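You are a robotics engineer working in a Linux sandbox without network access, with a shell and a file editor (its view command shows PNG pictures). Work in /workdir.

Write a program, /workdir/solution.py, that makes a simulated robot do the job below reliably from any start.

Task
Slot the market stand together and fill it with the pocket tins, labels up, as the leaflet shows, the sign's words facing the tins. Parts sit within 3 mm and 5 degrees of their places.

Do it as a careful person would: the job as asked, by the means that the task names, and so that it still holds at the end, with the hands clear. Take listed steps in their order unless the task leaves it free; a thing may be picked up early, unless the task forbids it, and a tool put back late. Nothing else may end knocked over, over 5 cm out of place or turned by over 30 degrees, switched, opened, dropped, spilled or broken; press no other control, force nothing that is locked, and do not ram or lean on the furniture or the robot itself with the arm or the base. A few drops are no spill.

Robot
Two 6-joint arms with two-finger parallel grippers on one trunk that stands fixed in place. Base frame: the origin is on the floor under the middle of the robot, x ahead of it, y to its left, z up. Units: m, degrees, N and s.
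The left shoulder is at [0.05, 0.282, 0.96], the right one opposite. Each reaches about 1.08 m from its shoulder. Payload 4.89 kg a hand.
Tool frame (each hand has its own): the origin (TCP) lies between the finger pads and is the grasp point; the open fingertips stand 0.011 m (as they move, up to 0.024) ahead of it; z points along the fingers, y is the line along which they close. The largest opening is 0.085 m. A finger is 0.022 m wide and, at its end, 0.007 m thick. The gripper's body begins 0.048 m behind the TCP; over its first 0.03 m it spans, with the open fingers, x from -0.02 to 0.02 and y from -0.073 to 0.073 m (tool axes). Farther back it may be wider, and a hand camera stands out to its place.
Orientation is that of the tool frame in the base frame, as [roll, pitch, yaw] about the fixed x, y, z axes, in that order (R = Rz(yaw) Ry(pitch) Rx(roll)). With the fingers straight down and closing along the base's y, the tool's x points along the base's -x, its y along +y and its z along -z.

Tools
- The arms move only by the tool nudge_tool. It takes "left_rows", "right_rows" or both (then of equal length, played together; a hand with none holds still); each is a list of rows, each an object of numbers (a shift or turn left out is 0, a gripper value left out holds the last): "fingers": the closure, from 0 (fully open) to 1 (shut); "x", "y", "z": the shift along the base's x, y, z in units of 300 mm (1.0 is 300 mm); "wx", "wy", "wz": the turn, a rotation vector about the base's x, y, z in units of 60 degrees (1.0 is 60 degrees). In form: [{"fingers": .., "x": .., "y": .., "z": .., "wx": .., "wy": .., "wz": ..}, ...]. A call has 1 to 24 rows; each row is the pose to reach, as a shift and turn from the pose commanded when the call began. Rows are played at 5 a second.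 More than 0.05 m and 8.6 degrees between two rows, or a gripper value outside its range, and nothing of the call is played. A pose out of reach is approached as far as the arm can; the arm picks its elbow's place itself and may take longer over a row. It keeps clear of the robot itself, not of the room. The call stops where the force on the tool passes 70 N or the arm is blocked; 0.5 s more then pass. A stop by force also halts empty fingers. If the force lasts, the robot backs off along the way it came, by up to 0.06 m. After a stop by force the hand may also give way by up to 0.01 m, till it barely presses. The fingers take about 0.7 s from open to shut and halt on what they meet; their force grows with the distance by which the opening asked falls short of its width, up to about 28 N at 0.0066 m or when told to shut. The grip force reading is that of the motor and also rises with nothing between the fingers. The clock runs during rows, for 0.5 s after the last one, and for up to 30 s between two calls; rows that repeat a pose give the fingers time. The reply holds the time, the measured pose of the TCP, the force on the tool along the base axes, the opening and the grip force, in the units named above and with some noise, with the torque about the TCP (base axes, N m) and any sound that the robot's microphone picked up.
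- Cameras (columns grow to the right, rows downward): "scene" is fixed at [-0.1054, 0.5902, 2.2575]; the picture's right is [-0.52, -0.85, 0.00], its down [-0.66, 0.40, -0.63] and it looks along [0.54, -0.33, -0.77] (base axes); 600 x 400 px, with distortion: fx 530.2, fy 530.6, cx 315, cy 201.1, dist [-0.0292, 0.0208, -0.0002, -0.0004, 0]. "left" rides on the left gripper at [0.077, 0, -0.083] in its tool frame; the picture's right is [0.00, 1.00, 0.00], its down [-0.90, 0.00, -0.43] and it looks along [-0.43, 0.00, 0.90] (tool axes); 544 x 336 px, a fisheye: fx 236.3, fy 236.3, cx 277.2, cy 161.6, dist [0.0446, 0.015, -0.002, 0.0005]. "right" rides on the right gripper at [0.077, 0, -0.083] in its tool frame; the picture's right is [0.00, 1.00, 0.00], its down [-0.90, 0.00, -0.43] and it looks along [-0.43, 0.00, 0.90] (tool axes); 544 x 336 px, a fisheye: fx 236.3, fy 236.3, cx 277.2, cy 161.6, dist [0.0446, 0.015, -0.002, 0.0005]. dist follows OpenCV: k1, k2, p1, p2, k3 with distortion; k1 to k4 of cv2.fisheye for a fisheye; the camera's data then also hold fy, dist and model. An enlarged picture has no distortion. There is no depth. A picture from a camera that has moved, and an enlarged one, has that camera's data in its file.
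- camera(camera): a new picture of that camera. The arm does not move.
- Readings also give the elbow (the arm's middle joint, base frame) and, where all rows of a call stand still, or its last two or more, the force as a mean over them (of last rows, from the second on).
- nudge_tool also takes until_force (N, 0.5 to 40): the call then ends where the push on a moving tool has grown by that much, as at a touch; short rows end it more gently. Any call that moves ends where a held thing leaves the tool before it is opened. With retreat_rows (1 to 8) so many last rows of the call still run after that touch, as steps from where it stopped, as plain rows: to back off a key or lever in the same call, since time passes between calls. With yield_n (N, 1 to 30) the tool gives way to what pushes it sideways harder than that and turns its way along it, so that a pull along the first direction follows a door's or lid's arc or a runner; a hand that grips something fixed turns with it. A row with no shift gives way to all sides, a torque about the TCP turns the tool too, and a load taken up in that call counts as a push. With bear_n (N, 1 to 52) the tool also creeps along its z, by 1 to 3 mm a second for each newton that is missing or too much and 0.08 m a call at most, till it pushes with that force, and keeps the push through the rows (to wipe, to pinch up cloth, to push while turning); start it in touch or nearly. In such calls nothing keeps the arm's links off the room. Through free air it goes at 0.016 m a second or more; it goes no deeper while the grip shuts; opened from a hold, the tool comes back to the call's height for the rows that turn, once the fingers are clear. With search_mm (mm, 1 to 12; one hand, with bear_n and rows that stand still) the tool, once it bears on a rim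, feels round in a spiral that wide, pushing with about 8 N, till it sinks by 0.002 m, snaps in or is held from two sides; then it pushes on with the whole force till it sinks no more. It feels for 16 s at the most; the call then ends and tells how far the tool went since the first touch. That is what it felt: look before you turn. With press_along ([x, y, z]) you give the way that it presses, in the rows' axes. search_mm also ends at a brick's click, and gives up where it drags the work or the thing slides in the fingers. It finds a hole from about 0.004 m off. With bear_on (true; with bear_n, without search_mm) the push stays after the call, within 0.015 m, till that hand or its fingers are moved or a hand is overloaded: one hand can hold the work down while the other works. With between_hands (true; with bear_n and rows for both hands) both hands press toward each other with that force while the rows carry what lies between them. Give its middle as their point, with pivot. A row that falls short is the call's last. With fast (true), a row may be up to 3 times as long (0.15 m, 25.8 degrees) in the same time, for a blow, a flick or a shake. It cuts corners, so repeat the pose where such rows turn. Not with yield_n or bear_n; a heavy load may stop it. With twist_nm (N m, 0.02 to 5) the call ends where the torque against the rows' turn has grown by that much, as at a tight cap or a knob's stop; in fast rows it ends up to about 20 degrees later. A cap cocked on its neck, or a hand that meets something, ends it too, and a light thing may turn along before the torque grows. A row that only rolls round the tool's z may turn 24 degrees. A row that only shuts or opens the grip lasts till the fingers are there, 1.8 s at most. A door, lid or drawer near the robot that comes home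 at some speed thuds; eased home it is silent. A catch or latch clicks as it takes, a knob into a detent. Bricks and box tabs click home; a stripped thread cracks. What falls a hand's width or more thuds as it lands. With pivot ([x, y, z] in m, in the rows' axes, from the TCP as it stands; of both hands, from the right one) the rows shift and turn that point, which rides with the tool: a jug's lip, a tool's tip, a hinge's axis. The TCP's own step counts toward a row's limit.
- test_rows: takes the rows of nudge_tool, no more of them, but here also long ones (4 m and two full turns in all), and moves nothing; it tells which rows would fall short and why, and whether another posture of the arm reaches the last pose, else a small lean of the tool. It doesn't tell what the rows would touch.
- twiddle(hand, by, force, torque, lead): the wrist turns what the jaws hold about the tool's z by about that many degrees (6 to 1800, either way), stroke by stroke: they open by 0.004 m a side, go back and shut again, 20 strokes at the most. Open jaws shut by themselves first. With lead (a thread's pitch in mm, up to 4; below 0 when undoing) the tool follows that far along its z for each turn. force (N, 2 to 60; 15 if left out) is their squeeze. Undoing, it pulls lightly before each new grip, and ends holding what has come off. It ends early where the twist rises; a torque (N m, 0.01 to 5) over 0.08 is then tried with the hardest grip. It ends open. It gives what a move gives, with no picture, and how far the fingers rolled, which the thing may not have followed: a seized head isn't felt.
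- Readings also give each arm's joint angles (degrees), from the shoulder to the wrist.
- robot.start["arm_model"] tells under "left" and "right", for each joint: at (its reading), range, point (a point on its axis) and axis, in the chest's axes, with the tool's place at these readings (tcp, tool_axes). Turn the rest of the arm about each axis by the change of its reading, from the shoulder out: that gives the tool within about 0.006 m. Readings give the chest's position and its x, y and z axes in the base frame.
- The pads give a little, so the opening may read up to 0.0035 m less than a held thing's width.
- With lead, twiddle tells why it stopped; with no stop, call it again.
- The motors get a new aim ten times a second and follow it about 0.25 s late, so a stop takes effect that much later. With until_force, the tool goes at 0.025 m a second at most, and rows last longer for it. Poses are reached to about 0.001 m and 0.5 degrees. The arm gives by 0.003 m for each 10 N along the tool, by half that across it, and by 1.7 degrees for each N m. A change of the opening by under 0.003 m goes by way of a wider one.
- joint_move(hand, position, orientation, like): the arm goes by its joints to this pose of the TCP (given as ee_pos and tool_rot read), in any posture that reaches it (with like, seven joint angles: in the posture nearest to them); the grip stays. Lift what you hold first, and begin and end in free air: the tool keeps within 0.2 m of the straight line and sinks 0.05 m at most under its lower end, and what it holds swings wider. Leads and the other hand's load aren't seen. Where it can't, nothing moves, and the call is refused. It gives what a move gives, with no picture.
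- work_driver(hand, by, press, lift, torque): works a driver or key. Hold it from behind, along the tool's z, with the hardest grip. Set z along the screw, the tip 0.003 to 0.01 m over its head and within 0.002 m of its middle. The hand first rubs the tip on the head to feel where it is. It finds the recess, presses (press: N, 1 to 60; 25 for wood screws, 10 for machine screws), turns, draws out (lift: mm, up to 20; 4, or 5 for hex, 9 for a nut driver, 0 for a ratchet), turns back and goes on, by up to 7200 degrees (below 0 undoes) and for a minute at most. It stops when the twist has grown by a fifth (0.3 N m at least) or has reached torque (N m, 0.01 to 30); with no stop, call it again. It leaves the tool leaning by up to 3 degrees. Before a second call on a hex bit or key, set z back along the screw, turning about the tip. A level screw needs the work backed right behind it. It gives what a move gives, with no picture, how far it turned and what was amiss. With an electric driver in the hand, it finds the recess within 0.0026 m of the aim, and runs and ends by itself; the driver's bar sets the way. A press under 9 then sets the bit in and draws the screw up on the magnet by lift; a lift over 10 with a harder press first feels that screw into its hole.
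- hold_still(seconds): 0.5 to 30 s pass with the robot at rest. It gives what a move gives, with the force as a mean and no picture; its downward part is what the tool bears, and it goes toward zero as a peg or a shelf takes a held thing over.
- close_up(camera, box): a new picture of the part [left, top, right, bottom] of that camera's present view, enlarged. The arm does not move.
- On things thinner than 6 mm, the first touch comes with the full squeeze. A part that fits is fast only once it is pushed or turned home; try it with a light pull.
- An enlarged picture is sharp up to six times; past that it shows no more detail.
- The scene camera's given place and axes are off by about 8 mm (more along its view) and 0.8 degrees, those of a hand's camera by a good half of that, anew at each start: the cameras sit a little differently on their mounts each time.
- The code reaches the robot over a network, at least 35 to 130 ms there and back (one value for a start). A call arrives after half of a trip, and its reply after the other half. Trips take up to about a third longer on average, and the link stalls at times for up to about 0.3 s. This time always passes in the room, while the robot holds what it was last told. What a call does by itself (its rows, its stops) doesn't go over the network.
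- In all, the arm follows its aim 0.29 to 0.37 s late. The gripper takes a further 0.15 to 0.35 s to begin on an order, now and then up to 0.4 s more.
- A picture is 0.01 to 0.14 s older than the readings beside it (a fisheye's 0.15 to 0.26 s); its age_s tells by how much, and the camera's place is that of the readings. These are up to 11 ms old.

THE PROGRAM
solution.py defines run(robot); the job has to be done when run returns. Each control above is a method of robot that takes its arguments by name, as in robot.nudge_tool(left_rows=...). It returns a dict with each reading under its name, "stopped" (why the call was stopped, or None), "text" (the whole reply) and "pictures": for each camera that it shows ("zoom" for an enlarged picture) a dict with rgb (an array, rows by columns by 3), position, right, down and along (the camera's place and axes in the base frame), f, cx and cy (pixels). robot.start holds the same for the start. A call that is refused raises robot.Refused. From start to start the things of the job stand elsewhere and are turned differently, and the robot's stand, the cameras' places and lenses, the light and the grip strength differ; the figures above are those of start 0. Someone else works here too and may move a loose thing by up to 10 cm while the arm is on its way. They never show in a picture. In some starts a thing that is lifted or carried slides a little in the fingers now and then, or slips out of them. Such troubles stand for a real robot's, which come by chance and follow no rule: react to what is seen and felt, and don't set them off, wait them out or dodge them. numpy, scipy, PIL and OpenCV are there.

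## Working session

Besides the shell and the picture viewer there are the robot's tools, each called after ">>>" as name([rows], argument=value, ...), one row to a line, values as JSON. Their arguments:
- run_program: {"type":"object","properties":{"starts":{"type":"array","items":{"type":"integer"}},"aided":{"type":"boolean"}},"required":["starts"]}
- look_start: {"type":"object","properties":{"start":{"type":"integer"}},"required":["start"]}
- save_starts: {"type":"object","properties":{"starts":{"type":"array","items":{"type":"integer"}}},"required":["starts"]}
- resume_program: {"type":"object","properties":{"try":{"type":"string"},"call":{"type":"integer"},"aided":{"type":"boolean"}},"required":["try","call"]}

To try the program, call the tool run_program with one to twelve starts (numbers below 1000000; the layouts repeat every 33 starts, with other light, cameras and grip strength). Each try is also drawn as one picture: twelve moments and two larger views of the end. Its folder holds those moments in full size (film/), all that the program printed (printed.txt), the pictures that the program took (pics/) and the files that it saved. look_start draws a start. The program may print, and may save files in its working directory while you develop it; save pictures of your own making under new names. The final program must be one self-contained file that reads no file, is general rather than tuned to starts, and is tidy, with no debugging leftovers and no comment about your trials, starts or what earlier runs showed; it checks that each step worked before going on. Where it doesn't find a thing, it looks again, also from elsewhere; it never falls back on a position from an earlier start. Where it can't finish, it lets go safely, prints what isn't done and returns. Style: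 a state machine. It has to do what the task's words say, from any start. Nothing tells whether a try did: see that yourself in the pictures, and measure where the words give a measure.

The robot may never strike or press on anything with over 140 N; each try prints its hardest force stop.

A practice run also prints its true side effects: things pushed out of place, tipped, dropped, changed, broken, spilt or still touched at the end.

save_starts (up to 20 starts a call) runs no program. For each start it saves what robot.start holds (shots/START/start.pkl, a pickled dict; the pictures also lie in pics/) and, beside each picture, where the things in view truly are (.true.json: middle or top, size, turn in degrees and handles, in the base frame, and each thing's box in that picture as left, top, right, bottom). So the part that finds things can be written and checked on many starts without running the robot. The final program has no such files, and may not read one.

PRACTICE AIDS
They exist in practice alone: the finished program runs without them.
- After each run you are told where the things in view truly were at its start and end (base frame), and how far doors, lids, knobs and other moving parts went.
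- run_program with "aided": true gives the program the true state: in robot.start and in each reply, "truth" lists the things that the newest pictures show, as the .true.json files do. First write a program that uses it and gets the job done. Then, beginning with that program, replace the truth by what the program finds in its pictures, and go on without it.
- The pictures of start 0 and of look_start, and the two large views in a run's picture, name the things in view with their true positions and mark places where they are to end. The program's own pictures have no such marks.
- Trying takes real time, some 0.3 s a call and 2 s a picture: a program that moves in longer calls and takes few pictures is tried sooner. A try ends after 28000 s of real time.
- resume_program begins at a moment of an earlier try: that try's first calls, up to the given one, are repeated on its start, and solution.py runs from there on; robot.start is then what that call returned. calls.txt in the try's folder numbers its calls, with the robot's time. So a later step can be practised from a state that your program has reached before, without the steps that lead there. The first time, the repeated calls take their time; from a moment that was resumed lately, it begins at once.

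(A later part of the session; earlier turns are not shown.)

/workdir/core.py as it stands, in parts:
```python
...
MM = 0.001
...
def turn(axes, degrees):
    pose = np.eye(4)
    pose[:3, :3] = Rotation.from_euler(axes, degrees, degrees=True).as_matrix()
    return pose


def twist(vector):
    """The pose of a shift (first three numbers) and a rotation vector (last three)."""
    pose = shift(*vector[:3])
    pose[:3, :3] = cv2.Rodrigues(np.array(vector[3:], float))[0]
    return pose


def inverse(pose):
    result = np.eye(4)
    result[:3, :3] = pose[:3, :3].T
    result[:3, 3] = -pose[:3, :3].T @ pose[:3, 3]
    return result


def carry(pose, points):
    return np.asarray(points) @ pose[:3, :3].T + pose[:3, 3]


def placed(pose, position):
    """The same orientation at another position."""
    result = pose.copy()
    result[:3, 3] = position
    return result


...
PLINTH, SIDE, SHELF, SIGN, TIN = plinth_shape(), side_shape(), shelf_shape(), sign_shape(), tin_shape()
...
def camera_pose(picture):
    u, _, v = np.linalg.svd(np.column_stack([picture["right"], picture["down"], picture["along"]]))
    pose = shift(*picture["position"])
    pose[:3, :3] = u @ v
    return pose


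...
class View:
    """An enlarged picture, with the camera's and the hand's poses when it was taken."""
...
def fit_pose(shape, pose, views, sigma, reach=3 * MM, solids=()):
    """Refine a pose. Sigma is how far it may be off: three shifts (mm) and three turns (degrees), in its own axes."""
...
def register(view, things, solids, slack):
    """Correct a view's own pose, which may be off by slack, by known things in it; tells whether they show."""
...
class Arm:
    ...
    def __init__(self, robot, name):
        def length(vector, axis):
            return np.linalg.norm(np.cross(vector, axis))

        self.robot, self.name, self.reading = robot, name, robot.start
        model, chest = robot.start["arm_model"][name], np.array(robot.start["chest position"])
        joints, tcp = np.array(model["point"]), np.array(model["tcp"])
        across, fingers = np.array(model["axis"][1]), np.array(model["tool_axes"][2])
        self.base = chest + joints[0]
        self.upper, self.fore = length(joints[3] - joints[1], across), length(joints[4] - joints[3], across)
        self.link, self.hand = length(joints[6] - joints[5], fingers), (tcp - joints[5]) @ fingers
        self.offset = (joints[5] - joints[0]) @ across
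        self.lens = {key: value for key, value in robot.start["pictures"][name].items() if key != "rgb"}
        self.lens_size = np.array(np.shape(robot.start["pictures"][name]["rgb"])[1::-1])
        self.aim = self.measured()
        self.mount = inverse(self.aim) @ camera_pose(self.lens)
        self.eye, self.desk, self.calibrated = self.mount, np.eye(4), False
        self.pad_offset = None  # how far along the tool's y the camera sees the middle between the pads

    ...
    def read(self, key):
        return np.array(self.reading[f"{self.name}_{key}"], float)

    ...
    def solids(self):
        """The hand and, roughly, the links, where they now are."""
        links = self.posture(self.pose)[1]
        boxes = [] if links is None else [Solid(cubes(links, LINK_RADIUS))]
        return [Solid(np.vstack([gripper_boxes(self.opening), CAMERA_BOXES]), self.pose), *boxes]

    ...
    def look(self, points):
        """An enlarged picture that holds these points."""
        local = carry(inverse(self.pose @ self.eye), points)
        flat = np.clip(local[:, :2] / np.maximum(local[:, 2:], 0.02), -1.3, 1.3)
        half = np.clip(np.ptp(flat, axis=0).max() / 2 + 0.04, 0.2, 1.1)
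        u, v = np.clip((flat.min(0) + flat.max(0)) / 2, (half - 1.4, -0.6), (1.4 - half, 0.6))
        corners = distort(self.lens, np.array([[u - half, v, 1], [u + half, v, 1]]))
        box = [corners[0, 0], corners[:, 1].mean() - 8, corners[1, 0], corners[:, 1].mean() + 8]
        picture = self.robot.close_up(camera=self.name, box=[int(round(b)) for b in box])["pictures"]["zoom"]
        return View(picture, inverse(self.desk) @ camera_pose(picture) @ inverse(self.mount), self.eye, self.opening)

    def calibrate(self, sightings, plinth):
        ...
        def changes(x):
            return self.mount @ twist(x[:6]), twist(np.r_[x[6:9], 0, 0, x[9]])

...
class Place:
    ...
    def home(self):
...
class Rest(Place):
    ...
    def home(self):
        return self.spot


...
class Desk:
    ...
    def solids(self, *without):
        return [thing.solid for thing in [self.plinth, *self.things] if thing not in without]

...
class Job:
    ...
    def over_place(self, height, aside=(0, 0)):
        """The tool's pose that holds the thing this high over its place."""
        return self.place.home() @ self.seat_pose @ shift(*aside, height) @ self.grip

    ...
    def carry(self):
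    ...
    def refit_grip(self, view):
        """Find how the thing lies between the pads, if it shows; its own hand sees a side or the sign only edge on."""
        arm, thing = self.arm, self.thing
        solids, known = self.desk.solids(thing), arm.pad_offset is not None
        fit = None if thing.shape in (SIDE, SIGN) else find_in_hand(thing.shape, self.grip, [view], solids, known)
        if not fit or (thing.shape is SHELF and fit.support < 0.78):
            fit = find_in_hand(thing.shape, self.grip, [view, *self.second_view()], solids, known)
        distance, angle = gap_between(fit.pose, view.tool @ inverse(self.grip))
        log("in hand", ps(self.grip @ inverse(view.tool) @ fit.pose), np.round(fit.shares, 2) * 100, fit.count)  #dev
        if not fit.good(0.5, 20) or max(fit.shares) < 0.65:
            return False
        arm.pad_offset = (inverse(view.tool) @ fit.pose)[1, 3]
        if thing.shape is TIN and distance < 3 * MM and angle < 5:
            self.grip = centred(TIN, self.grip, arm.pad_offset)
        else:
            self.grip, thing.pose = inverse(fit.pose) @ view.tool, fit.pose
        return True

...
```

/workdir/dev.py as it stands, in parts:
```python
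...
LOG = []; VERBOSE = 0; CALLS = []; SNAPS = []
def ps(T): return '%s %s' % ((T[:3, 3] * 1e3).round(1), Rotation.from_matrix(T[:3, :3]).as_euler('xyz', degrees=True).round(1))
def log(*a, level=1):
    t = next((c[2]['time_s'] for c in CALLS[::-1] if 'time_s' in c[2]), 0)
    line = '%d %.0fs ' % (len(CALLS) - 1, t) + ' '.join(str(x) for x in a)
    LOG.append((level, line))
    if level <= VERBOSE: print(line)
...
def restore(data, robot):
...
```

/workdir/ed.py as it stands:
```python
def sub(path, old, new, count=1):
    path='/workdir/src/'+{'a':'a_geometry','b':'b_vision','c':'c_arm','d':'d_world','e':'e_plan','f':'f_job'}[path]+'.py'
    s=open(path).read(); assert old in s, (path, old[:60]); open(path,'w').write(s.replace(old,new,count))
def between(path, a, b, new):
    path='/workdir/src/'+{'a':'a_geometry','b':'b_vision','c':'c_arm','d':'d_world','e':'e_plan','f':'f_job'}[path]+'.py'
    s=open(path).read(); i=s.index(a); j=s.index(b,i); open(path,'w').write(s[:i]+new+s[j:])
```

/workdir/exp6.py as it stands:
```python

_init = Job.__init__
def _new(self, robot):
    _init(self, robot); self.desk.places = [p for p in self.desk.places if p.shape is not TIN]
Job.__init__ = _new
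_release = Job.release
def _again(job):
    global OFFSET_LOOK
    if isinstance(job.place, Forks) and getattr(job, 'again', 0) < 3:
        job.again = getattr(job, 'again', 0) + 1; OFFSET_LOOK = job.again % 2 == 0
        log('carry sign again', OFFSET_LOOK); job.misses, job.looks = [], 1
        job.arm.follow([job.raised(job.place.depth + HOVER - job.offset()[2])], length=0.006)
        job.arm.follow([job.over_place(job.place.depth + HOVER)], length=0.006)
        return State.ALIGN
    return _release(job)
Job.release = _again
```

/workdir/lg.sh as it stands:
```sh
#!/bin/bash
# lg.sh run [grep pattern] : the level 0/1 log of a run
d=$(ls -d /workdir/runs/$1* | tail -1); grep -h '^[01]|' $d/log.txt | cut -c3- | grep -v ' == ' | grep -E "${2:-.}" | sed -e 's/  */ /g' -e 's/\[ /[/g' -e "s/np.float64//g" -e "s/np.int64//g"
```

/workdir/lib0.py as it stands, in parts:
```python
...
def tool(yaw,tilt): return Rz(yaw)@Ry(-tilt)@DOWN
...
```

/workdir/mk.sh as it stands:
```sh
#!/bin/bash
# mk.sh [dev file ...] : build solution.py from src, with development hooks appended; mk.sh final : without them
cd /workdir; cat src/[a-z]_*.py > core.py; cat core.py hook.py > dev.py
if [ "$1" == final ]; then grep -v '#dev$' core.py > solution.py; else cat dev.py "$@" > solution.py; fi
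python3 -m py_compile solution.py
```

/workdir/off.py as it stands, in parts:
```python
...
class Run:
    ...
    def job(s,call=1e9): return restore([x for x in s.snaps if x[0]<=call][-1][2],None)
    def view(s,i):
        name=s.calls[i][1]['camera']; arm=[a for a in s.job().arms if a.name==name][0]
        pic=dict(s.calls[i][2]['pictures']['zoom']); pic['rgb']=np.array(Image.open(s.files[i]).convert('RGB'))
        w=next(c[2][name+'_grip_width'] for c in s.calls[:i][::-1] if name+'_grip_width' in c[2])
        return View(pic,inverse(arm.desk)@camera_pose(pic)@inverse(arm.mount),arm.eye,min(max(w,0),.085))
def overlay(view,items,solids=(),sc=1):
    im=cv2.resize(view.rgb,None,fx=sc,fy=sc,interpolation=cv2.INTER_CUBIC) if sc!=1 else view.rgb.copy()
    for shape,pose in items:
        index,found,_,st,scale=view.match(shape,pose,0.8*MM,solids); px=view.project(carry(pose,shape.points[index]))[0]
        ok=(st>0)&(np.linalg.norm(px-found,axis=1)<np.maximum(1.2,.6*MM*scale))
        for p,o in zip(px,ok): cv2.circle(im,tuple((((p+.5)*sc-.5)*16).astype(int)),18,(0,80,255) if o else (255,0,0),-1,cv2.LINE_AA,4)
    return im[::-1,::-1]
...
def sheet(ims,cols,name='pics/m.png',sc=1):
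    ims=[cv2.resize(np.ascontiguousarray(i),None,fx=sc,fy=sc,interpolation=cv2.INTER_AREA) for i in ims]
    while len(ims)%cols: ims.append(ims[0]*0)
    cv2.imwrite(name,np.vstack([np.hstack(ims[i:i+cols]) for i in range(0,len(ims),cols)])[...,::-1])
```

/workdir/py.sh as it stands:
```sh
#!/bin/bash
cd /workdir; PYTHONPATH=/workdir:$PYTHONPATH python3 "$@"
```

```bash
cd /workdir && cat > sg.py <<'EOF'
# sg.py RUNPREFIX : the course of the sign's seating
import sys,glob,re,os
for d in sorted(glob.glob('/workdir/runs/%s*'%sys.argv[1])):
    if not os.path.exists(d+'/log.txt'): continue
    L=[l[2:] for l in open(d+'/log.txt').read().split('\n') if l[:1] in '01' and l]
    k=next((i for i,l in enumerate(L) if ' sign cost' in l),len(L)); out=[]
    for l in L[k:]:
        v=[[float(x) for x in g.split()] for g in re.findall(r'\[([-0-9. e]+)\]',l)]
        if ' peck ' in l: out.append('p(%.1f,r%.1f)%.0f'%(v[0][1],v[1][2],v[0][2]))
        elif ' ends ' in l: out.append('E%.0f/%.0f'%tuple(v[0])+'?'*('False' in l))
        elif ' in hand ' in l: out.append('H%.0f'%v[1][1]+('' if min(v[2] or [0])>=65 else '?'))
        elif ' support ' in l and len(sys.argv)>3: out.append('s%.1f/%s'%(v[0][0],l.split()[-1]))
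        elif ' carry ' in l: out.append('\n  C:'+' '.join(l.split()[3:6] if 'again' in l else l.split()[3:5])+(' lean %.0f'%v[1][0] if v else ''))
        elif ' verify ' in l: out.append('V(%.0f,%.0f,%.0f;%.0f)'%(*v[0],v[1][1]))
        elif ' pushed ' in l: out.append('PUSH'+'!'*('None' not in l))
        elif 'HALT' in l or 'SOUND' in l: out.append(l[:90])
    print(d[-12:],' '.join(out)[:int(sys.argv[2]) if len(sys.argv)>2 else 1500])
EOF
python3 sg.py 025 2500 s
```

```text
025_start132 
  C:sign 4.6 lean 0 s0.3/6 s0.6/11 H0 p(0.7,r0.2)-1 H-0 E-0/0 
  C:sign again False s0.2/5 s0.2/5 H0 p(-0.3,r-0.1)29 p(0.5,r0.1)-2 H0 E0/-0 
  C:sign again True s0.6/19 s0.3/6 H0 p(-0.8,r0.2)16 H-1 E16/19 
  C:sign again False s0.1/5 s0.2/8 H0 p(-0.0,r0.2)11 H0 E12/12 s0.3/175 s0.7/162 V(-4,0,12;0) PUSH s-1.9/197 s0.3/141 V(-0,0,-1;0)
025_start133 
  C:sign 4.1 lean 0 s-0.6/106 s0.8/120 H0 p(0.3,r0.1)12 H-0 E12/13 
  C:sign again False s-0.4/91 s0.0/21 H-0 p(0.3,r-0.1)23 H-0 E24/24 
  C:sign again True s0.0/103 s-0.1/75 H0 p(-0.0,r-0.1)12 H0 E13/13 
  C:sign again False s0.2/88 s0.1/22 H-0 p(0.1,r-0.1)12 H0 E12/13 s-0.2/185 s-0.2/214 V(-2,-0,12;-0) PUSH s-0.5/181 s-0.2/131 V(1,0,0;0)
025_start137 
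  C:sign 0.6 lean 0 s-0.2/100 s-0.3/33 H0 p(-0.1,r0.1)12 H0 E12/12 
  C:sign again False s-0.4/39 s-0.1/20 H-0 p(-0.4,r-0.0)12 H0 E12/12 
  C:sign again True s-0.0/101 s-0.5/32 H0 p(0.1,r0.2)12 H0 E13/12 
  C:sign again False s-0.3/37 s-0.3/20 H-0 p(0.3,r-0.0)13 H0 E12/12 s-0.0/185 s-0.5/209 V(-2,-1,12;0) PUSH s-0.1/217 s-0.1/156 V(1,0,-0;0)
025_start144 
  C:sign 24.5 lean 10 s0.0/98 s1.0/103 H0 p(-1.2,r0.2)22 H0 E24/24 
  C:sign again False s0.1/96 s1.1/84 H-0 p(-0.9,r-0.1)22 H0 E23/24 
  C:sign again True s-0.2/91 s-0.1/96 H-0 p(0.2,r-0.0)26 p(-1.0,r-0.2)21 H-1 E23/25 
  C:sign again False s-0.1/106 s0.1/86 H0 p(-0.4,r-0.2)22 H0 E23/23 s-0.6/190 s-0.0/125 V(-3,0,10;0) PUSH s-0.5/180 s-1.5/131 V(2,0,-1;0)
025_start146 
  C:sign 1.2 lean 0 s-1.3/99 s0.0/26 H0 p(0.0,r-0.2)31 p(-0.3,r0.3)12 H0 E12/12 
  C:sign again False s1.4/67 s-0.0/21 H-0 p(-0.8,r0.2)29 p(-0.8,r0.2)12 H-0 E11/12 
  C:sign again True s-0.2/101 s0.9/29 H0 p(-0.9,r0.0)12 H-0 E12/12 
  C:sign again False s0.4/62 s0.1/22 H0 p(-0.5,r0.3)31 p(0.1,r-0.3)31 p(0.5,r-0.5)31 s-0.0/60 s0.3/17 H1 p(-1.3,r0.0)12 H0 E12/12 s-0.0/196 s1.0/154 V(6,0,12;0) PUSH s-0.3/127 s-0.1/209 V(-1,0,-1;0)
025_start149 
  C:sign 1.2 lean 0 s0.5/104 s-0.2/12 H-0 p(-0.2,r-0.0)32 p(-0.2,r-0.0)32 p(1.1,r-0.0)32 s-0.1/104 s-0.2/12 H0 p(-1.4,r0.0)32 p(0.6,r0.0)32 p(2.2,r0.0)12 H0 E12/12 
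  C:sign again False s-0.1/50 s-0.4/14 H0 p(0.4,r0.1)32 p(0.1,r0.1)32 p(-1.1,r0.1)32 s-0.0/48 s-0.4/17 H0 p(1.5,r0.1)12 H0 E13/13 
  C:sign again True s-0.9/99 s-0.4/12 H-0 p(0.0,r-0.1)32 p(-0.2,r-0.1)32 p(1.9,r-0.1)12 H-0 E12/12 
  C:sign again False s-0.0/48 s-0.5/14 H-0 p(0.1,r-0.1)32 p(0.9,r-0.1)31 p(-0.5,r-0.1)32 s0.0/53 s-0.5/14 H0 p(-1.5,r-0.1)32 p(1.6,r-0.1)24 H0 E24/24 s-0.0/191 s-1.5/166 V(2,-0,12;-0) PUSH s0.3/129 s0.1/225 V(-1,0,0;-0)
```

```bash
cd /workdir && cat > _v.py <<'EOF'
from off import *
ims=[]
for name in ('025_start149','025_start132','025_start133','025_start144'):
    r=Run(name)
    s=[x for x in r.snaps if x[1]=='ALIGN' and isinstance(restore(x[2],None).place,Forks)][0]
    k=min(k for k in r.files if k>s[0]); job=restore(s[2],None); v=r.view(k)
    sides=[b.thing for b in job.place.below]
    job.thing.pose=v.tool@inverse(job.grip)
    print(name,k,ps(job.grip),v.f)
    ims.append(overlay(v,[(SIDE,t.pose) for t in sides],job.desk.solids(*sides)))
sheet(ims,2)
EOF
./py.sh _v.py
```

```text
025_start149 127 [ 0.1 -1.7 30.2] [-180.     0.1  180. ] 247.6
025_start132 144 [-20.   -0.4  51.5] [ 180.    49.9 -180. ] 247.6
025_start133 141 [-41.2  -1.1  45.4] [180.   45.2 180. ] 247.6
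025_start144 143 [-99.8   0.4  57.9] [180.   59.7 180. ] 251.4
```

View /workdir/pics/m.png

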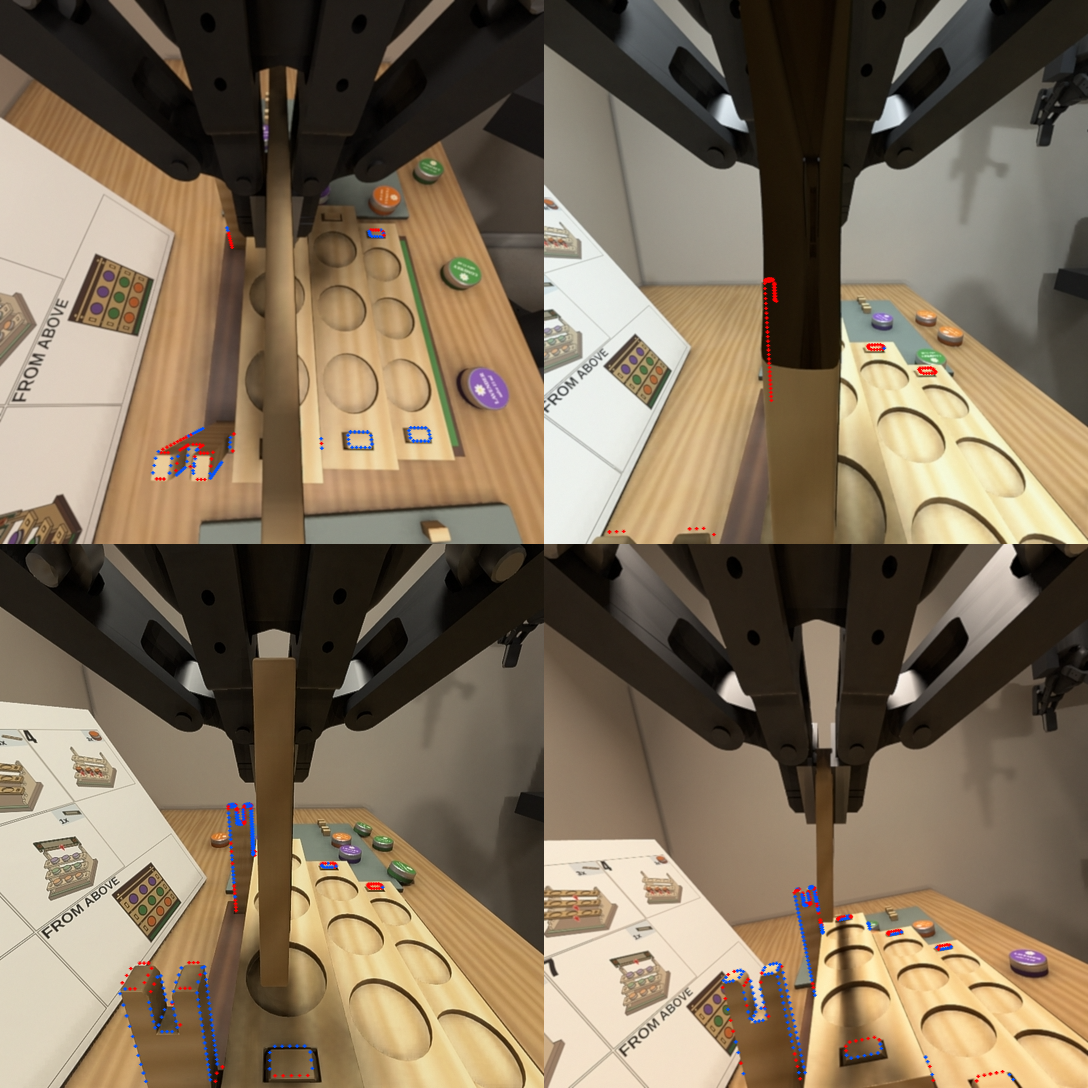

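```bash
cd /workdir && cat > _v.py <<'EOF'
from off import *
import copy
for name in ('025_start149','025_start146','025_start137','025_start132','025_start133','025_start144'):
    r=Run(name); print(name)
    for s in [x for x in r.snaps if x[1]=='SEAT' and isinstance(restore(x[2],None).place,Forks)]:
        job=restore(s[2],None)
        k=max(k for k in r.files if k<s[0] and r.calls[k][1]['camera']==job.arm.name); v=r.view(k); c0=v.camera.copy()
        job.thing.pose=v.tool@inverse(job.grip); pose=job.thing.pose
        ok=register(v,job.desk.stand,job.desk.solids(),0.003)
        corr=c0@inverse(v.camera)   # stand -> where it shows
        forks=np.array([carry(b.thing.pose,(0.087,0,0.15)) for b in job.place.below])
        f=fit_pose(SIGN,pose,[r.view(k)],(3,2,3,2,2,2),1.5*MM,job.desk.solids(job.thing))
        e=carry(inverse(pose)@f.pose,[(-.098,0,0),(.098,0,0)])
        print('  ',k,ok,LOG[-1][1][-60:],'forks dx',((carry(corr,forks)-forks)[:,0]*1e3),'x',forks[:,0]*1e3,'sign ends',e[:,1]*1e3,f.count,'tool y in sign',ps(job.grip))
EOF
./py.sh _v.py | sed -e 's/  */ /g'
```

```text
025_start149
 127 True -1 0s register [-0.3 -0.2 0.1] [-0.1 0.1 -0. ] 0.87 570 forks dx [-0. -0.1] x [94.3 94.6] sign ends [-0. -0.1] 20 tool y in sign [-0.4 -1.8 30.4] [180. 0.1 179.8]
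 142 True -1 0s register [-0.3 -0.3 0.4] [-0.1 0.1 -0. ] 0.84 542 forks dx [-0.1 -0.2] x [94.2 94.6] sign ends [ 0.1 -0.1] 20 tool y in sign [-0.5 -1.8 30.5] [179.9 0.1 179.8]
 161 True -1 0s register [-0.4 -0.2 0.2] [-0.2 -0. 0. ] 0.89 533 forks dx [-0.5 -0.5] x [94.2 94.6] sign ends [ 0.2 -0.3] 21 tool y in sign [-0.3 -1.8 30.5] [179.8 0.1 179.7]
 175 True -1 0s register [-0.6 -0.1 -0.1] [-0.2 -0. -0. ] 0.88 514 forks dx [-0.6 -0.7] x [94.1 94.6] sign ends [ 0.2 -0.4] 20 tool y in sign [-0.9 -1.9 29.9] [179.8 0.2 179.6]
 189 True -1 0s register [-0.9 -0.2 0.9] [-0. -0.1 -0.1] 0.73 463 forks dx [-0.9 -1.1] x [93.3 94.6] sign ends [ 0.2 -0.4] 20 tool y in sign [-1. -2. 30.2] [179.9 0.2 179.6]
 207 True -1 0s register [-1.2 -0.2 0.3] [-0.1 -0. 0. ] 0.84 504 forks dx [-1.4 -1.3] x [93.3 94.6] sign ends [ 0.3 -0.4] 20 tool y in sign [-0.5 -1.9 30.2] [179.9 0.1 179.6]
 221 True -1 0s register [-1.2 -0.1 0. ] [-0.1 -0.1 0. ] 0.84 491 forks dx [-1.5 -1.3] x [93.3 94.6] sign ends [ 0.3 -0.5] 21 tool y in sign [-0.8 -2. 30. ] [179.9 0.2 179.6]
025_start146
 284 True -1 0s register [ 0.2 0.7 -0.1] [ 0. -0.1 -0. ] 0.84 644 forks dx [-0.1 -0.2] x [93.3 93.1] sign ends [-0. -0.6] 45 tool y in sign [-38.7 1.3 28.3] [179.9 10.3 179.9]
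 299 True -1 0s register [ 1.3 0.5 -0.4] [ 0. 0. -0.] 0.83 577 forks dx [1.4 1.3] x [94.7 93.1] sign ends [0. 0.5] 42 tool y in sign [-38.6 1.5 28.4] [ 179.7 10.7 -179.8]
 314 True -1 0s register [ 0.6 0.4 -0.9] [ 0. -0.1 0. ] 0.77 594 forks dx [0.4 0.5] x [94.5 94. ] sign ends [0.1 0.6] 45 tool y in sign [-39.1 1.4 28.3] [ 179.5 10.8 -180. ]
 327 True -1 0s register [ 2.1 0.8 -0.3] [ 0. 0. -0.1] 0.79 553 forks dx [2.3 2.1] x [95. 94.] sign ends [0.1 0.3] 43 tool y in sign [-38.9 1.3 28.1] [ 179.4 10.9 -180. ]
 341 True -1 0s register [ 2.1 0.6 -0.4] [-0. 0. -0.1] 0.78 547 forks dx [2.3 2. ] x [95. 94.] sign ends [0.1 0.2] 50 tool y in sign [-39.1 1.3 27.7] [ 179.5 12.2 -180. ]
025_start137
 129 True -1 0s register [ 0.1 0.2 -0.6] [ 0. -0.1 -0.1] 0.85 621 forks dx [-0. -0.3] x [94.2 94.5] sign ends [0.4 0.4] 21 tool y in sign [-19.2 -0.3 30.3] [180. 20.2 179.9]
 143 True -1 0s register [ 0. -0.1 -0.1] [-0. -0.2 -0.1] 0.85 507 forks dx [-0.3 -0.5] x [93.9 94.5] sign ends [ 0. -0.1] 23 tool y in sign [-18.9 -0.4 29.8] [180. 20.2 179.9]
 157 True -1 0s register [ 0. 0.1 -0.4] [-0. -0.1 -0.1] 0.81 599 forks dx [-0.1 -0.3] x [93.8 94. ] sign ends [-0. -0.9] 25 tool y in sign [-18.7 -0.6 29.9] [-180. 20.3 179.8]
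 170 True -1 0s register [-0.8 -0.1 -0.4] [-0. -0.2 -0.1] 0.84 509 forks dx [-1.1 -1.3] x [93.5 94. ] sign ends [-0. -0.6] 26 tool y in sign [-18.8 -0.7 28.9] [180. 20.2 179.7]
025_start132
 144 True -1 0s register [ 2.3 0.9 -1.1] [ 0.2 -0.3 0.1] 0.68 258 forks dx [1.4 1.7] x [95.5 92.8] sign ends [ 0.3 -0.2] 23 tool y in sign [-20.8 -0.8 53.1] [ 179.8 50.1 -179.8]
 158 True -1 0s register [ 1.9 1.2 -1.3] [ 0.1 -0.3 0. ] 0.71 268 forks dx [1.2 1.2] x [95.5 92.8] sign ends [ 0.5 -0.3] 25 tool y in sign [-21.5 -0.6 52.3] [ 179.9 50.1 -179.7]
 174 True -1 0s register [ 1.9 0.4 -1.7] [ 0.1 -0.3 0.1] 0.72 258 forks dx [1. 1.2] x [95.5 92.8] sign ends [ 0.5 -0.2] 24 tool y in sign [-20. -0.6 51.9] [ 179.5 50.2 -179.9]
 187 True -1 0s register [ 1.9 1. -1.5] [ 0.1 -0.3 0. ] 0.72 272 forks dx [1.2 1.2] x [95.5 92.8] sign ends [ 0.6 -0.3] 22 tool y in sign [-20.9 -0.4 51.3] [ 179.6 49.6 -179.7]
025_start133
 141 True -1 0s register [ 0.5 0.1 -1.2] [ 0.2 -0.2 -0. ] 0.81 564 forks dx [0.1 0.1] x [93.8 94.1] sign ends [ 0.1 -0. ] 44 tool y in sign [-39.9 -1.1 45. ] [-180. 45.3 -179.8]
 155 True -1 0s register [ 0.1 0.6 -1.1] [ 0.2 -0.1 -0.1] 0.80 440 forks dx [-0.1 -0.5] x [93.4 94.1] sign ends [ 0. -0.] 46 tool y in sign [-39.6 -0.9 44.9] [-179.9 45.1 -179.6]
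 168 True -1 0s register [ 0.3 0.3 -1.1] [ 0.2 -0.2 -0.1] 0.79 540 forks dx [ 0.1 -0.2] x [93.5 94. ] sign ends [0. 0.] 46 tool y in sign [-39.5 -0.8 45.1] [-179.8 45.1 -179.5]
 180 True -1 0s register [ 0.2 0.4 -1.3] [ 0.2 -0.2 -0.1] 0.79 432 forks dx [-0.1 -0.3] x [93.6 94. ] sign ends [0. 0.] 47 tool y in sign [-39.5 -0.7 45.2] [-179.7 45.2 -179.4]
025_start144
 143 True -1 0s register [ 0.7 -0.6 -0.8] [-0. -0.2 0.1] 0.73 566 forks dx [0.1 0.4] x [95.1 94.5] sign ends [ 0.2 -0. ] 68 tool y in sign [-99.7 0.4 57.1] [-179.8 60.2 -179.6]
 155 True -1 0s register [ 0.8 -1. -1.3] [-0.1 -0.2 0.2] 0.71 490 forks dx [-0. 0.7] x [95.3 95.6] sign ends [0.2 0.5] 66 tool y in sign [-99.8 0.4 57.6] [-179.8 60.1 -179.5]
 168 True -1 0s register [ 1. -0.9 -1. ] [ 0. -0.2 0.2] 0.72 536 forks dx [0.2 0.8] x [95.1 95.4] sign ends [0.2 0.8] 67 tool y in sign [-100.3 0.5 57. ] [-179.7 60.2 -179.3]
 181 True -1 0s register [ 0.6 -0.6 -1.1] [-0.1 -0.2 0.2] 0.71 503 forks dx [-0.1 0.5] x [95. 95.6] sign ends [0.1 0.3] 66 tool y in sign [-100.6 0.3 57.9] [-180. 59.6 -179.6]
```

```bash
cd /workdir && cat > _v.py <<'EOF'
from off import *
ims=[]
r=Run('025_start149')
print([k for k in r.files if 127<=k<=175 and r.calls[k][1]['camera']=='right'])
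for k in (161,152):
    k=min((j for j in r.files if r.calls[j][1]['camera']=='right'),key=lambda j:abs(j-k))
    job=r.job(k+6); v=r.view(k)
    sides=[b.thing for b in job.place.below]
    job.thing.pose=v.tool@inverse(job.grip)
    print(k,ps(job.grip),v.f,ps(job.thing.pose),ps(inverse(job.arm.mount)@job.arm.eye), ps(inverse(job.thing.pose)@v.camera))
    im=overlay(v,[(SIDE,t.pose) for t in sides]+[(SIGN,job.thing.pose)],job.desk.solids(*sides,job.thing),sc=2)
    ims.append(im[:,280:840])
sheet(ims,2)
EOF
./py.sh _v.py | sed -e 's/  */ /g'; ./lg.sh 025_start149 | cut -c1-150 | grep -E "calib|closed|support|verify|in hand|carry|peck|HALT" | head -42
```

```text
[127, 142, 155, 161, 175]
161 [-0.3 -1.8 30.5] [179.8 0.1 179.7] 247.6 [ 91.5 -1. 159.9] [ -0.5 -0. -89.8] [1.5 2.5 7.3] [-0.3 -0.1 -0.4] [-71.6 1.8 108.7] [154.1 0.1 90. ]
155 [-1.5 -1.9 30.3] [179.8 0.1 179.7] 247.6 [ 94. -2.2 118.2] [ 0. -0. -89.8] [1.5 2.5 7.3] [-0.3 -0.1 -0.4] [-72.8 1.8 108.5] [154.2 0.1 90.1]
11 33s right calibration [1.5 2.5 7.3] [-0.3 -0.1 -0.4] residual 0.16
26 66s closed 8.8 37.2 [-0. -1.7 0. ]
27 68s carry left side 0.4 [0. 0. 0.] [0. 0. 0.]
29 73s support [0.2 -0.4 0. ] [-0. -0. -0.1] [98.] 65
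32 82s in hand [0.9 1.4 0.6] [-0.3 -0.1 -0.3] [92. 77.] 270
34 99s peck [0.4 0. 0.1] [-0.1 -0.1 -0.3] [1.7 -0.7 5.3]
39 107s verify [-0.4 0.2 0.3] [0.2 -0. 0.1] [89. 74.] 461
47 124s closed 9.2 36.9 [0.1 -0.1 0.8]
48 126s carry right side 0.3 [0. 0. 0.] [0. 0. 0.]
50 129s support [-0.3 -0.1 -0. ] [0. 0. 0.1] [91.] 49
53 139s in hand [0.4 0.3 0.1] [0.1 0.1 -0.1] [90. 86.] 317
55 147s peck [1.1 0.6 0. ] [0.4 0.2 -0. ] [0.7 0.7 3.4]
60 154s verify [-0.1 0.6 0.6] [0.1 -0. 0.2] [90. 75.] 463
68 169s closed 52.1 36.6 [-0.5 -0.1 0. ]
69 172s carry lowest shelf 0.5 [0. 0. 0.] [0. 0. 180.]
71 177s support [0.2 0. 0. ] [0. -0. 0.] [68.] 17
71 177s support [0.9 -0. -0. ] [0. 0. -0.] [85.] 44
71 177s in hand [0.9 0. -0.4] [0. 0. -0.1] [94.] 132
73 184s peck [-0.3 -0.2 -0. ] [-0. -0.2 -0.2] [0.8 0.6 0.4]
78 190s verify [-1.5 1.3 0.1] [-0.3 -0.1 179.9] [92. 87.] 407
85 204s closed 52.1 36.6 [-0.1 0.1 0.2]
86 206s carry middle shelf 0.5 [0. 0. 0.] [0. 0. 180.]
89 213s support [0.5 0.3 0. ] [-0.1 0. 0. ] [82.] 14
89 213s support [0.3 -0.1 -0. ] [-0.1 -0. -0.2] [90.] 79
89 213s in hand [0.7 -0. -0.2] [-0. -0.1 -0. ] [94.] 122
91 218s peck [0. -0.2 8.9] [-0.2 -0. -0.3] [-0.2 -0.6 -1.2]
92 221s peck [0.1 -0.1 0.2] [0. 0.2 -0.3] [-1.3 -1.1 6.7]
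97 228s verify [-1.1 1.2 -0.1] [-0.3 -0.2 179.8] [91. 93.] 427
104 242s closed 51.9 36.6 [0.8 -0.1 -0.3]
105 245s carry top shelf 0.6 [0. 0. 0.] [0. 0. 180.]
108 251s support [0.2 -0.1 -0. ] [0. 0. -0.] [92.] 11
108 251s support [-0.3 -0.1 -0. ] [-0.1 -0. -0.1] [89.] 93
108 251s in hand [0.9 0. -0.2] [0. -0. 0.] [92.] 120
110 258s peck [0.1 0.2 -0.1] [0.1 0. -0. ] [-0.2 -0.2 0.8]
115 264s verify [-0.8 0.6 -0.2] [-0.1 -0.2 -179.9] [94. 91.] 414
122 280s closed 6.2 35.6 [0.1 0.6 0.1]
123 283s carry sign 1.2 [3.5 0. 0. ] [0. 0. 0.]
127 294s support [0.5 0.4 -0. ] [-0.1 0. 0.1] [81.] 104
127 294s support [-0.2 -0.1 0. ] [0. -0. 0.] [44.] 12
130 304s in hand [0.5 0. -0.2] [-0. -0. 0.2] [95. 94.] 242
132 310s peck [-0.3 -0.2 32. ] [0. -0.3 -0. ] [0.4 0.6 -0.3]
135 315s peck [-0.2 -0.2 32.1] [0. -0.3 -0. ] [0.6 -0.1 0.4]
```

View /workdir/pics/m.png

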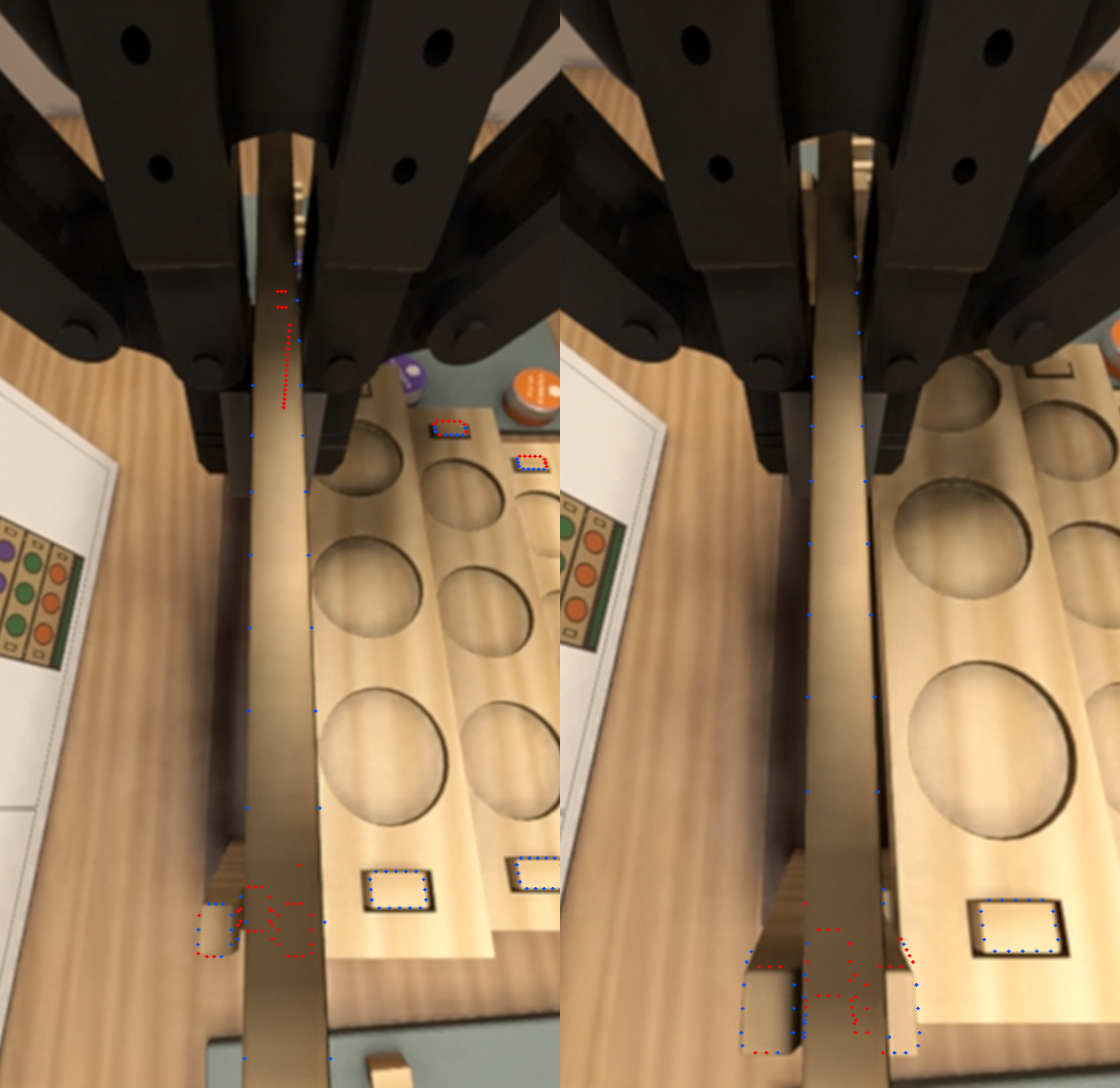

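```bash
cd /workdir && cat > _v.py <<'EOF'
from off import *
r=Run('025_start149')
job=r.job(166); arm=job.arm
print('mount',ps(arm.mount),'home',ps(job.place.home()),'seat',ps(job.seat_pose),'over',ps(job.over_place(0)@inverse(job.grip)))
for k in [k for k in r.files if r.calls[k][1]['camera']=='right'][::2]+[161]:
    v=r.view(k); arm.reading=next(c[2] for c in r.calls[:k][::-1] if c[0]!='close_up' and 'right_ee_pos' in c[2] and (c[0]=='start' or 'right_rows' in c[1]))
    print(k,ps(inverse(arm.pose)@v.tool))
print(r.calls[0][2]['right_tool_rot'],r.calls[0][2]['right_ee_pos'])
EOF
./py.sh _v.py | sed -e 's/  */ /g'
```

```text
mount [ 76.6 2. -83.8] [-25.5 0. 90. ] home [ 94.4 0.1 106.1] [ 0. 0. -89.9] seat [3.5 0. 0. ] [0. 0. 0.] over [ 94.4 -3.4 106.1] [ 0. -0. -89.9]
3 [ 0.3 -0.1 -0.2] [ 0.1 0. -0.1]
7 [ 0.2 -0.1 -0.2] [ 0.1 -0.1 -0. ]
11 [ 0.2 -0.2 0.1] [-0. -0. 0.]
15 [ 0.5 -0.4 0. ] [ 0. -0.1 -0.1]
19 [-0.1 -0.6 -0.4] [ 0. -0. -0.]
23 [ 0.9 -0.3 -0.4] [-0. -0. -0.1]
37 [ 0.9 -0.6 -0.2] [ 0. 0. -0.1]
41 [ 1.6 -1.8 -0.7] [-0. -0. -0.]
50 [ 0.9 -0.9 -0.2] [ 0. -0.1 -0.1]
60 [ 0.1 -0.2 -0.2] [-0. -0. -0.]
64 [ 1.2 -0.4 -0.1] [ 0. -0. -0.]
76 [-1.4 -1.3 0. ] [ 0. -0.1 -0. ]
80 [-0.4 -0.6 -0.4] [ 0. -0.1 -0. ]
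89 [-1.1 -1.1 -0.1] [ 0.1 -0.1 -0. ]
97 [-0.1 -0.4 0. ] [-0. -0. -0.1]
101 [ 1.3 -0.5 -0.2] [ 0. -0.1 -0. ]
113 [-1.1 -0.8 -0. ] [ 0.1 0. -0.1]
117 [-0.3 -0.5 0.1] [ 0. -0.1 -0.1]
127 [ 1.5 -2.9 0.1] [ 0. -0. -0.]
155 [ 1.5 -2.6 -0. ] [ 0. -0. -0.]
175 [ 1.7 -3.2 0.2] [ 0. -0. 0.]
189 [ 1.9 -2.8 0. ] [ 0. -0. -0.]
207 [ 1.7 -3. 0.1] [-0. -0. -0.]
231 [ 1.6 -2.8 -0.2] [ 0. -0.1 -0. ]
239 [ 0.4 -0.2 -0.1] [-0. -0.1 -0.1]
247 [ 0.2 -0.2 -0.1] [-0.1 -0.1 -0.1]
251 [-0.6 -0.4 0.1] [-0. -0.1 0. ]
161 [ 1.6 -2.9 -0. ] [ 0. 0. -0.]
[-179.9, 0.1, -179.9] [0.4253, -0.4497, 1.0608]
```

```bash
cd /workdir && cat > _v.py <<'EOF'
from off import *
np.set_printoptions(precision=2)
for name in ('025_start149','025_start146','025_start137','025_start132','025_start133','025_start144','021_start112','021_start114'):
    r=Run(name)
    for arm in ('left','right'):
        A=[];Y=[];RR=[];P=[]
        for k in r.files:
            if r.calls[k][1]['camera']!=arm: continue
            rd=r.calls[k][2] if arm+'_ee_pos' in r.calls[k][2] else next(c[2] for c in r.calls[:k][::-1] if arm+'_ee_pos' in c[2])
            T=placed(turn('xyz',rd[arm+'_tool_rot']),rd[arm+'_ee_pos']); C=camera_pose(r.calls[k][2]['pictures']['zoom'])
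            A.append(np.c_[T[:3,:3],np.eye(3)]); Y.append((C-T)[:3,3]); RR.append(Rotation.from_matrix((inverse(T)@C)[:3,:3]).as_euler('xyz',degrees=True))
        if len(A)<8: continue
        A=np.vstack(A);Y=np.concatenate(Y); x=np.linalg.lstsq(A,Y,rcond=None)[0]; res=(Y-A@x).reshape(-1,3)
        print(name[-3:],arm,len(res),'mount',x[:3]*1e3,'bias',x[3:]*1e3,'res',res.std(0)*1e3,np.abs(res).max()*1e3,'rot',np.mean(RR,0),np.std(RR,0), 'pad %.1f'%(1e3*(next(a for a in r.job().arms if a.name==arm).pad_offset or 0)))
print(r.calls[k][2].keys(), r.calls[k][2]['text'])
print([ (a.name, ps(a.desk)) for a in Run('025_start132').job().arms])
EOF
./py.sh _v.py | sed -e 's/  */ /g'
```

```text
149 left 13 mount [ 77.81 -0.07 -81.65] bias [ 0.02 -0.54 2.57] res [0.2 0.2 0.18] 0.4780483575957222 rot [-25.51 0.02 89.95] [0.04 0.03 0.02] pad 0.0
149 right 53 mount [ 76.87 -0.01 -83.13] bias [0.34 1.66 0.72] res [0.16 0.17 0.15] 0.3924237053036794 rot [-25.5 -0. 89.94] [0.03 0.03 0.03] pad 1.9
146 left 21 mount [ 76.45 0.01 -83.61] bias [0.47 0.58 0.27] res [0.19 0.15 0.18] 0.3674859702017903 rot [-25.5 -0.01 90.09] [0.03 0.04 0.02] pad 0.0
146 right 74 mount [ 76.9 0.01 -82.8 ] bias [-1.12 -1.53 1.12] res [0.14 0.16 0.18] 0.4354367691139227 rot [-25.5 0.01 90.1 ] [0.03 0.04 0.03] pad -1.6
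137 left 50 mount [ 76.9 -0.03 -82.89] bias [-0.57 -0.27 1.12] res [0.14 0.15 0.17] 0.416873187575377 rot [-25.54 0.04 90. ] [0.03 0.04 0.03] pad 0.7
137 right 10 mount [ 76.45 -0.01 -84.28] bias [ 1.84 1.12 -0.43] res [0.16 0.11 0.17] 0.3047631448679783 rot [-25.54 -0.01 89.98] [0.03 0.04 0.02] pad 0.0
132 left 40 mount [ 76.85 0.14 -83.17] bias [-0.31 -0.78 0.94] res [0.17 0.16 0.16] 0.5492771228205184 rot [-25.47 0. 89.98] [0.03 0.04 0.03] pad -0.1
132 right 24 mount [ 76.73 -0.07 -82.97] bias [0.49 1.87 0.94] res [0.15 0.15 0.16] 0.4336834210576859 rot [-25.47 0. 89.99] [0.04 0.03 0.03] pad 0.9
133 left 39 mount [ 76.9 -0.07 -82.86] bias [-0.39 0.7 1.33] res [0.15 0.17 0.21] 0.7525816097759264 rot [-25.55 -0.01 90.02] [0.04 0.04 0.03] pad 0.6
133 right 25 mount [ 76.92 -0.19 -83.04] bias [ 1.17 -1.53 0.92] res [0.12 0.18 0.16] 0.40887515446114825 rot [-25.54 -0.05 90. ] [0.03 0.03 0.03] pad -2.5
144 left 33 mount [ 76.85 0.05 -83.07] bias [-0.09 -0.7 0.99] res [0.16 0.17 0.17] 0.5236083336578983 rot [-25.49 -0.06 89.99] [0.05 0.04 0.04] pad -0.9
144 right 31 mount [ 76.83 -0.04 -83.03] bias [0.11 1.87 0.89] res [0.14 0.18 0.19] 0.4880021262360923 rot [-25.42 -0.04 90.02] [0.04 0.04 0.04] pad 1.1
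112 left 31 mount [ 76.91 -0.04 -82.93] bias [-0.1 0.54 0.94] res [0.15 0.17 0.16] 0.4292977654333924 rot [-25.42 0.01 89.95] [0.03 0.05 0.03] pad 1.5
112 right 54 mount [ 76.96 0.04 -82.66] bias [ 0.5 -1.54 1.18] res [0.2 0.16 0.19] 0.7551531051257221 rot [-25.45 0.08 89.96] [0.05 0.04 0.03] pad -1.3
114 left 45 mount [ 76.93 -0.01 -82.94] bias [ 0.32 -0.35 0.82] res [0.17 0.14 0.14] 0.49723054867016614 rot [-25.53 0.02 89.97] [0.04 0.05 0.03] pad 0.0
114 right 102 mount [ 76.82 -0. -83.07] bias [-0.84 1. 0.56] res [0.14 0.15 0.15] 0.43381813737468355 rot [-25.53 -0.01 89.96] [0.03 0.04 0.03] pad -0.0
dict_keys(['stopped', 'text', '1.75 times; it has an f, cx and cy of its own', 'pictures']) 1.75 times; it has an f, cx and cy of its own
[('left', '[837.6 1.1 762.6] [ 0. 0. -0.8]'), ('right', '[838.1 3.5 762.5] [0. 0. 0.4]')]
```

```bash
cd /workdir && cat > _e.py <<'EOF'
from ed import *
sub('c','''        self.mount = inverse(self.aim) @ camera_pose(self.lens)
        self.eye, self.desk, self.calibrated = self.mount, np.eye(4), False
''','''        self.eye, self.desk, self.calibrated = inverse(self.aim) @ camera_pose(self.lens), np.eye(4), False
''')
sub('c','''        self.lens_size = np.array(np.shape(robot.start["pictures"][name]["rgb"])[1::-1])
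''','')
sub('c','''View(picture, inverse(self.desk) @ camera_pose(picture) @ inverse(self.mount), self.eye, self.opening)''','''View(picture, self.pose, self.eye, self.opening)''')
sub('c','return self.mount @ twist(x[:6])','return self.eye @ twist(x[:6])')
sub('f','''log("in hand", ps(self.grip @ inverse(view.tool) @ fit.pose), np.round(fit.shares, 2) * 100, fit.count)''','''log("in hand", ps(self.grip @ inverse(view.tool) @ fit.pose), np.round(fit.shares, 2) * 100, fit.count, "pad", arm.name, "%.1f" % (1e3 * (inverse(view.tool) @ fit.pose)[1, 3]))''')
EOF
python3 _e.py; grep -n "mount\|lens_size" src/*.py; python3 - <<'EOF'
s=open('/workdir/off.py').read()
old=s[s.index("        w=next("):s.index("def overlay")]
new='''        arm.reading=next(c[2] for c in s.calls[:i][::-1] if c[0]=='start' or name+'_rows' in c[1])
        if hasattr(arm,'mount'): return View(pic,inverse(arm.desk)@camera_pose(pic)@inverse(arm.mount),arm.eye,arm.opening)
        return View(pic,arm.pose,arm.eye,arm.opening)
'''
open('/workdir/off.py','w').write(s.replace(old,new))
EOF
./mk.sh exp6.py
```

```text
(no output)
```

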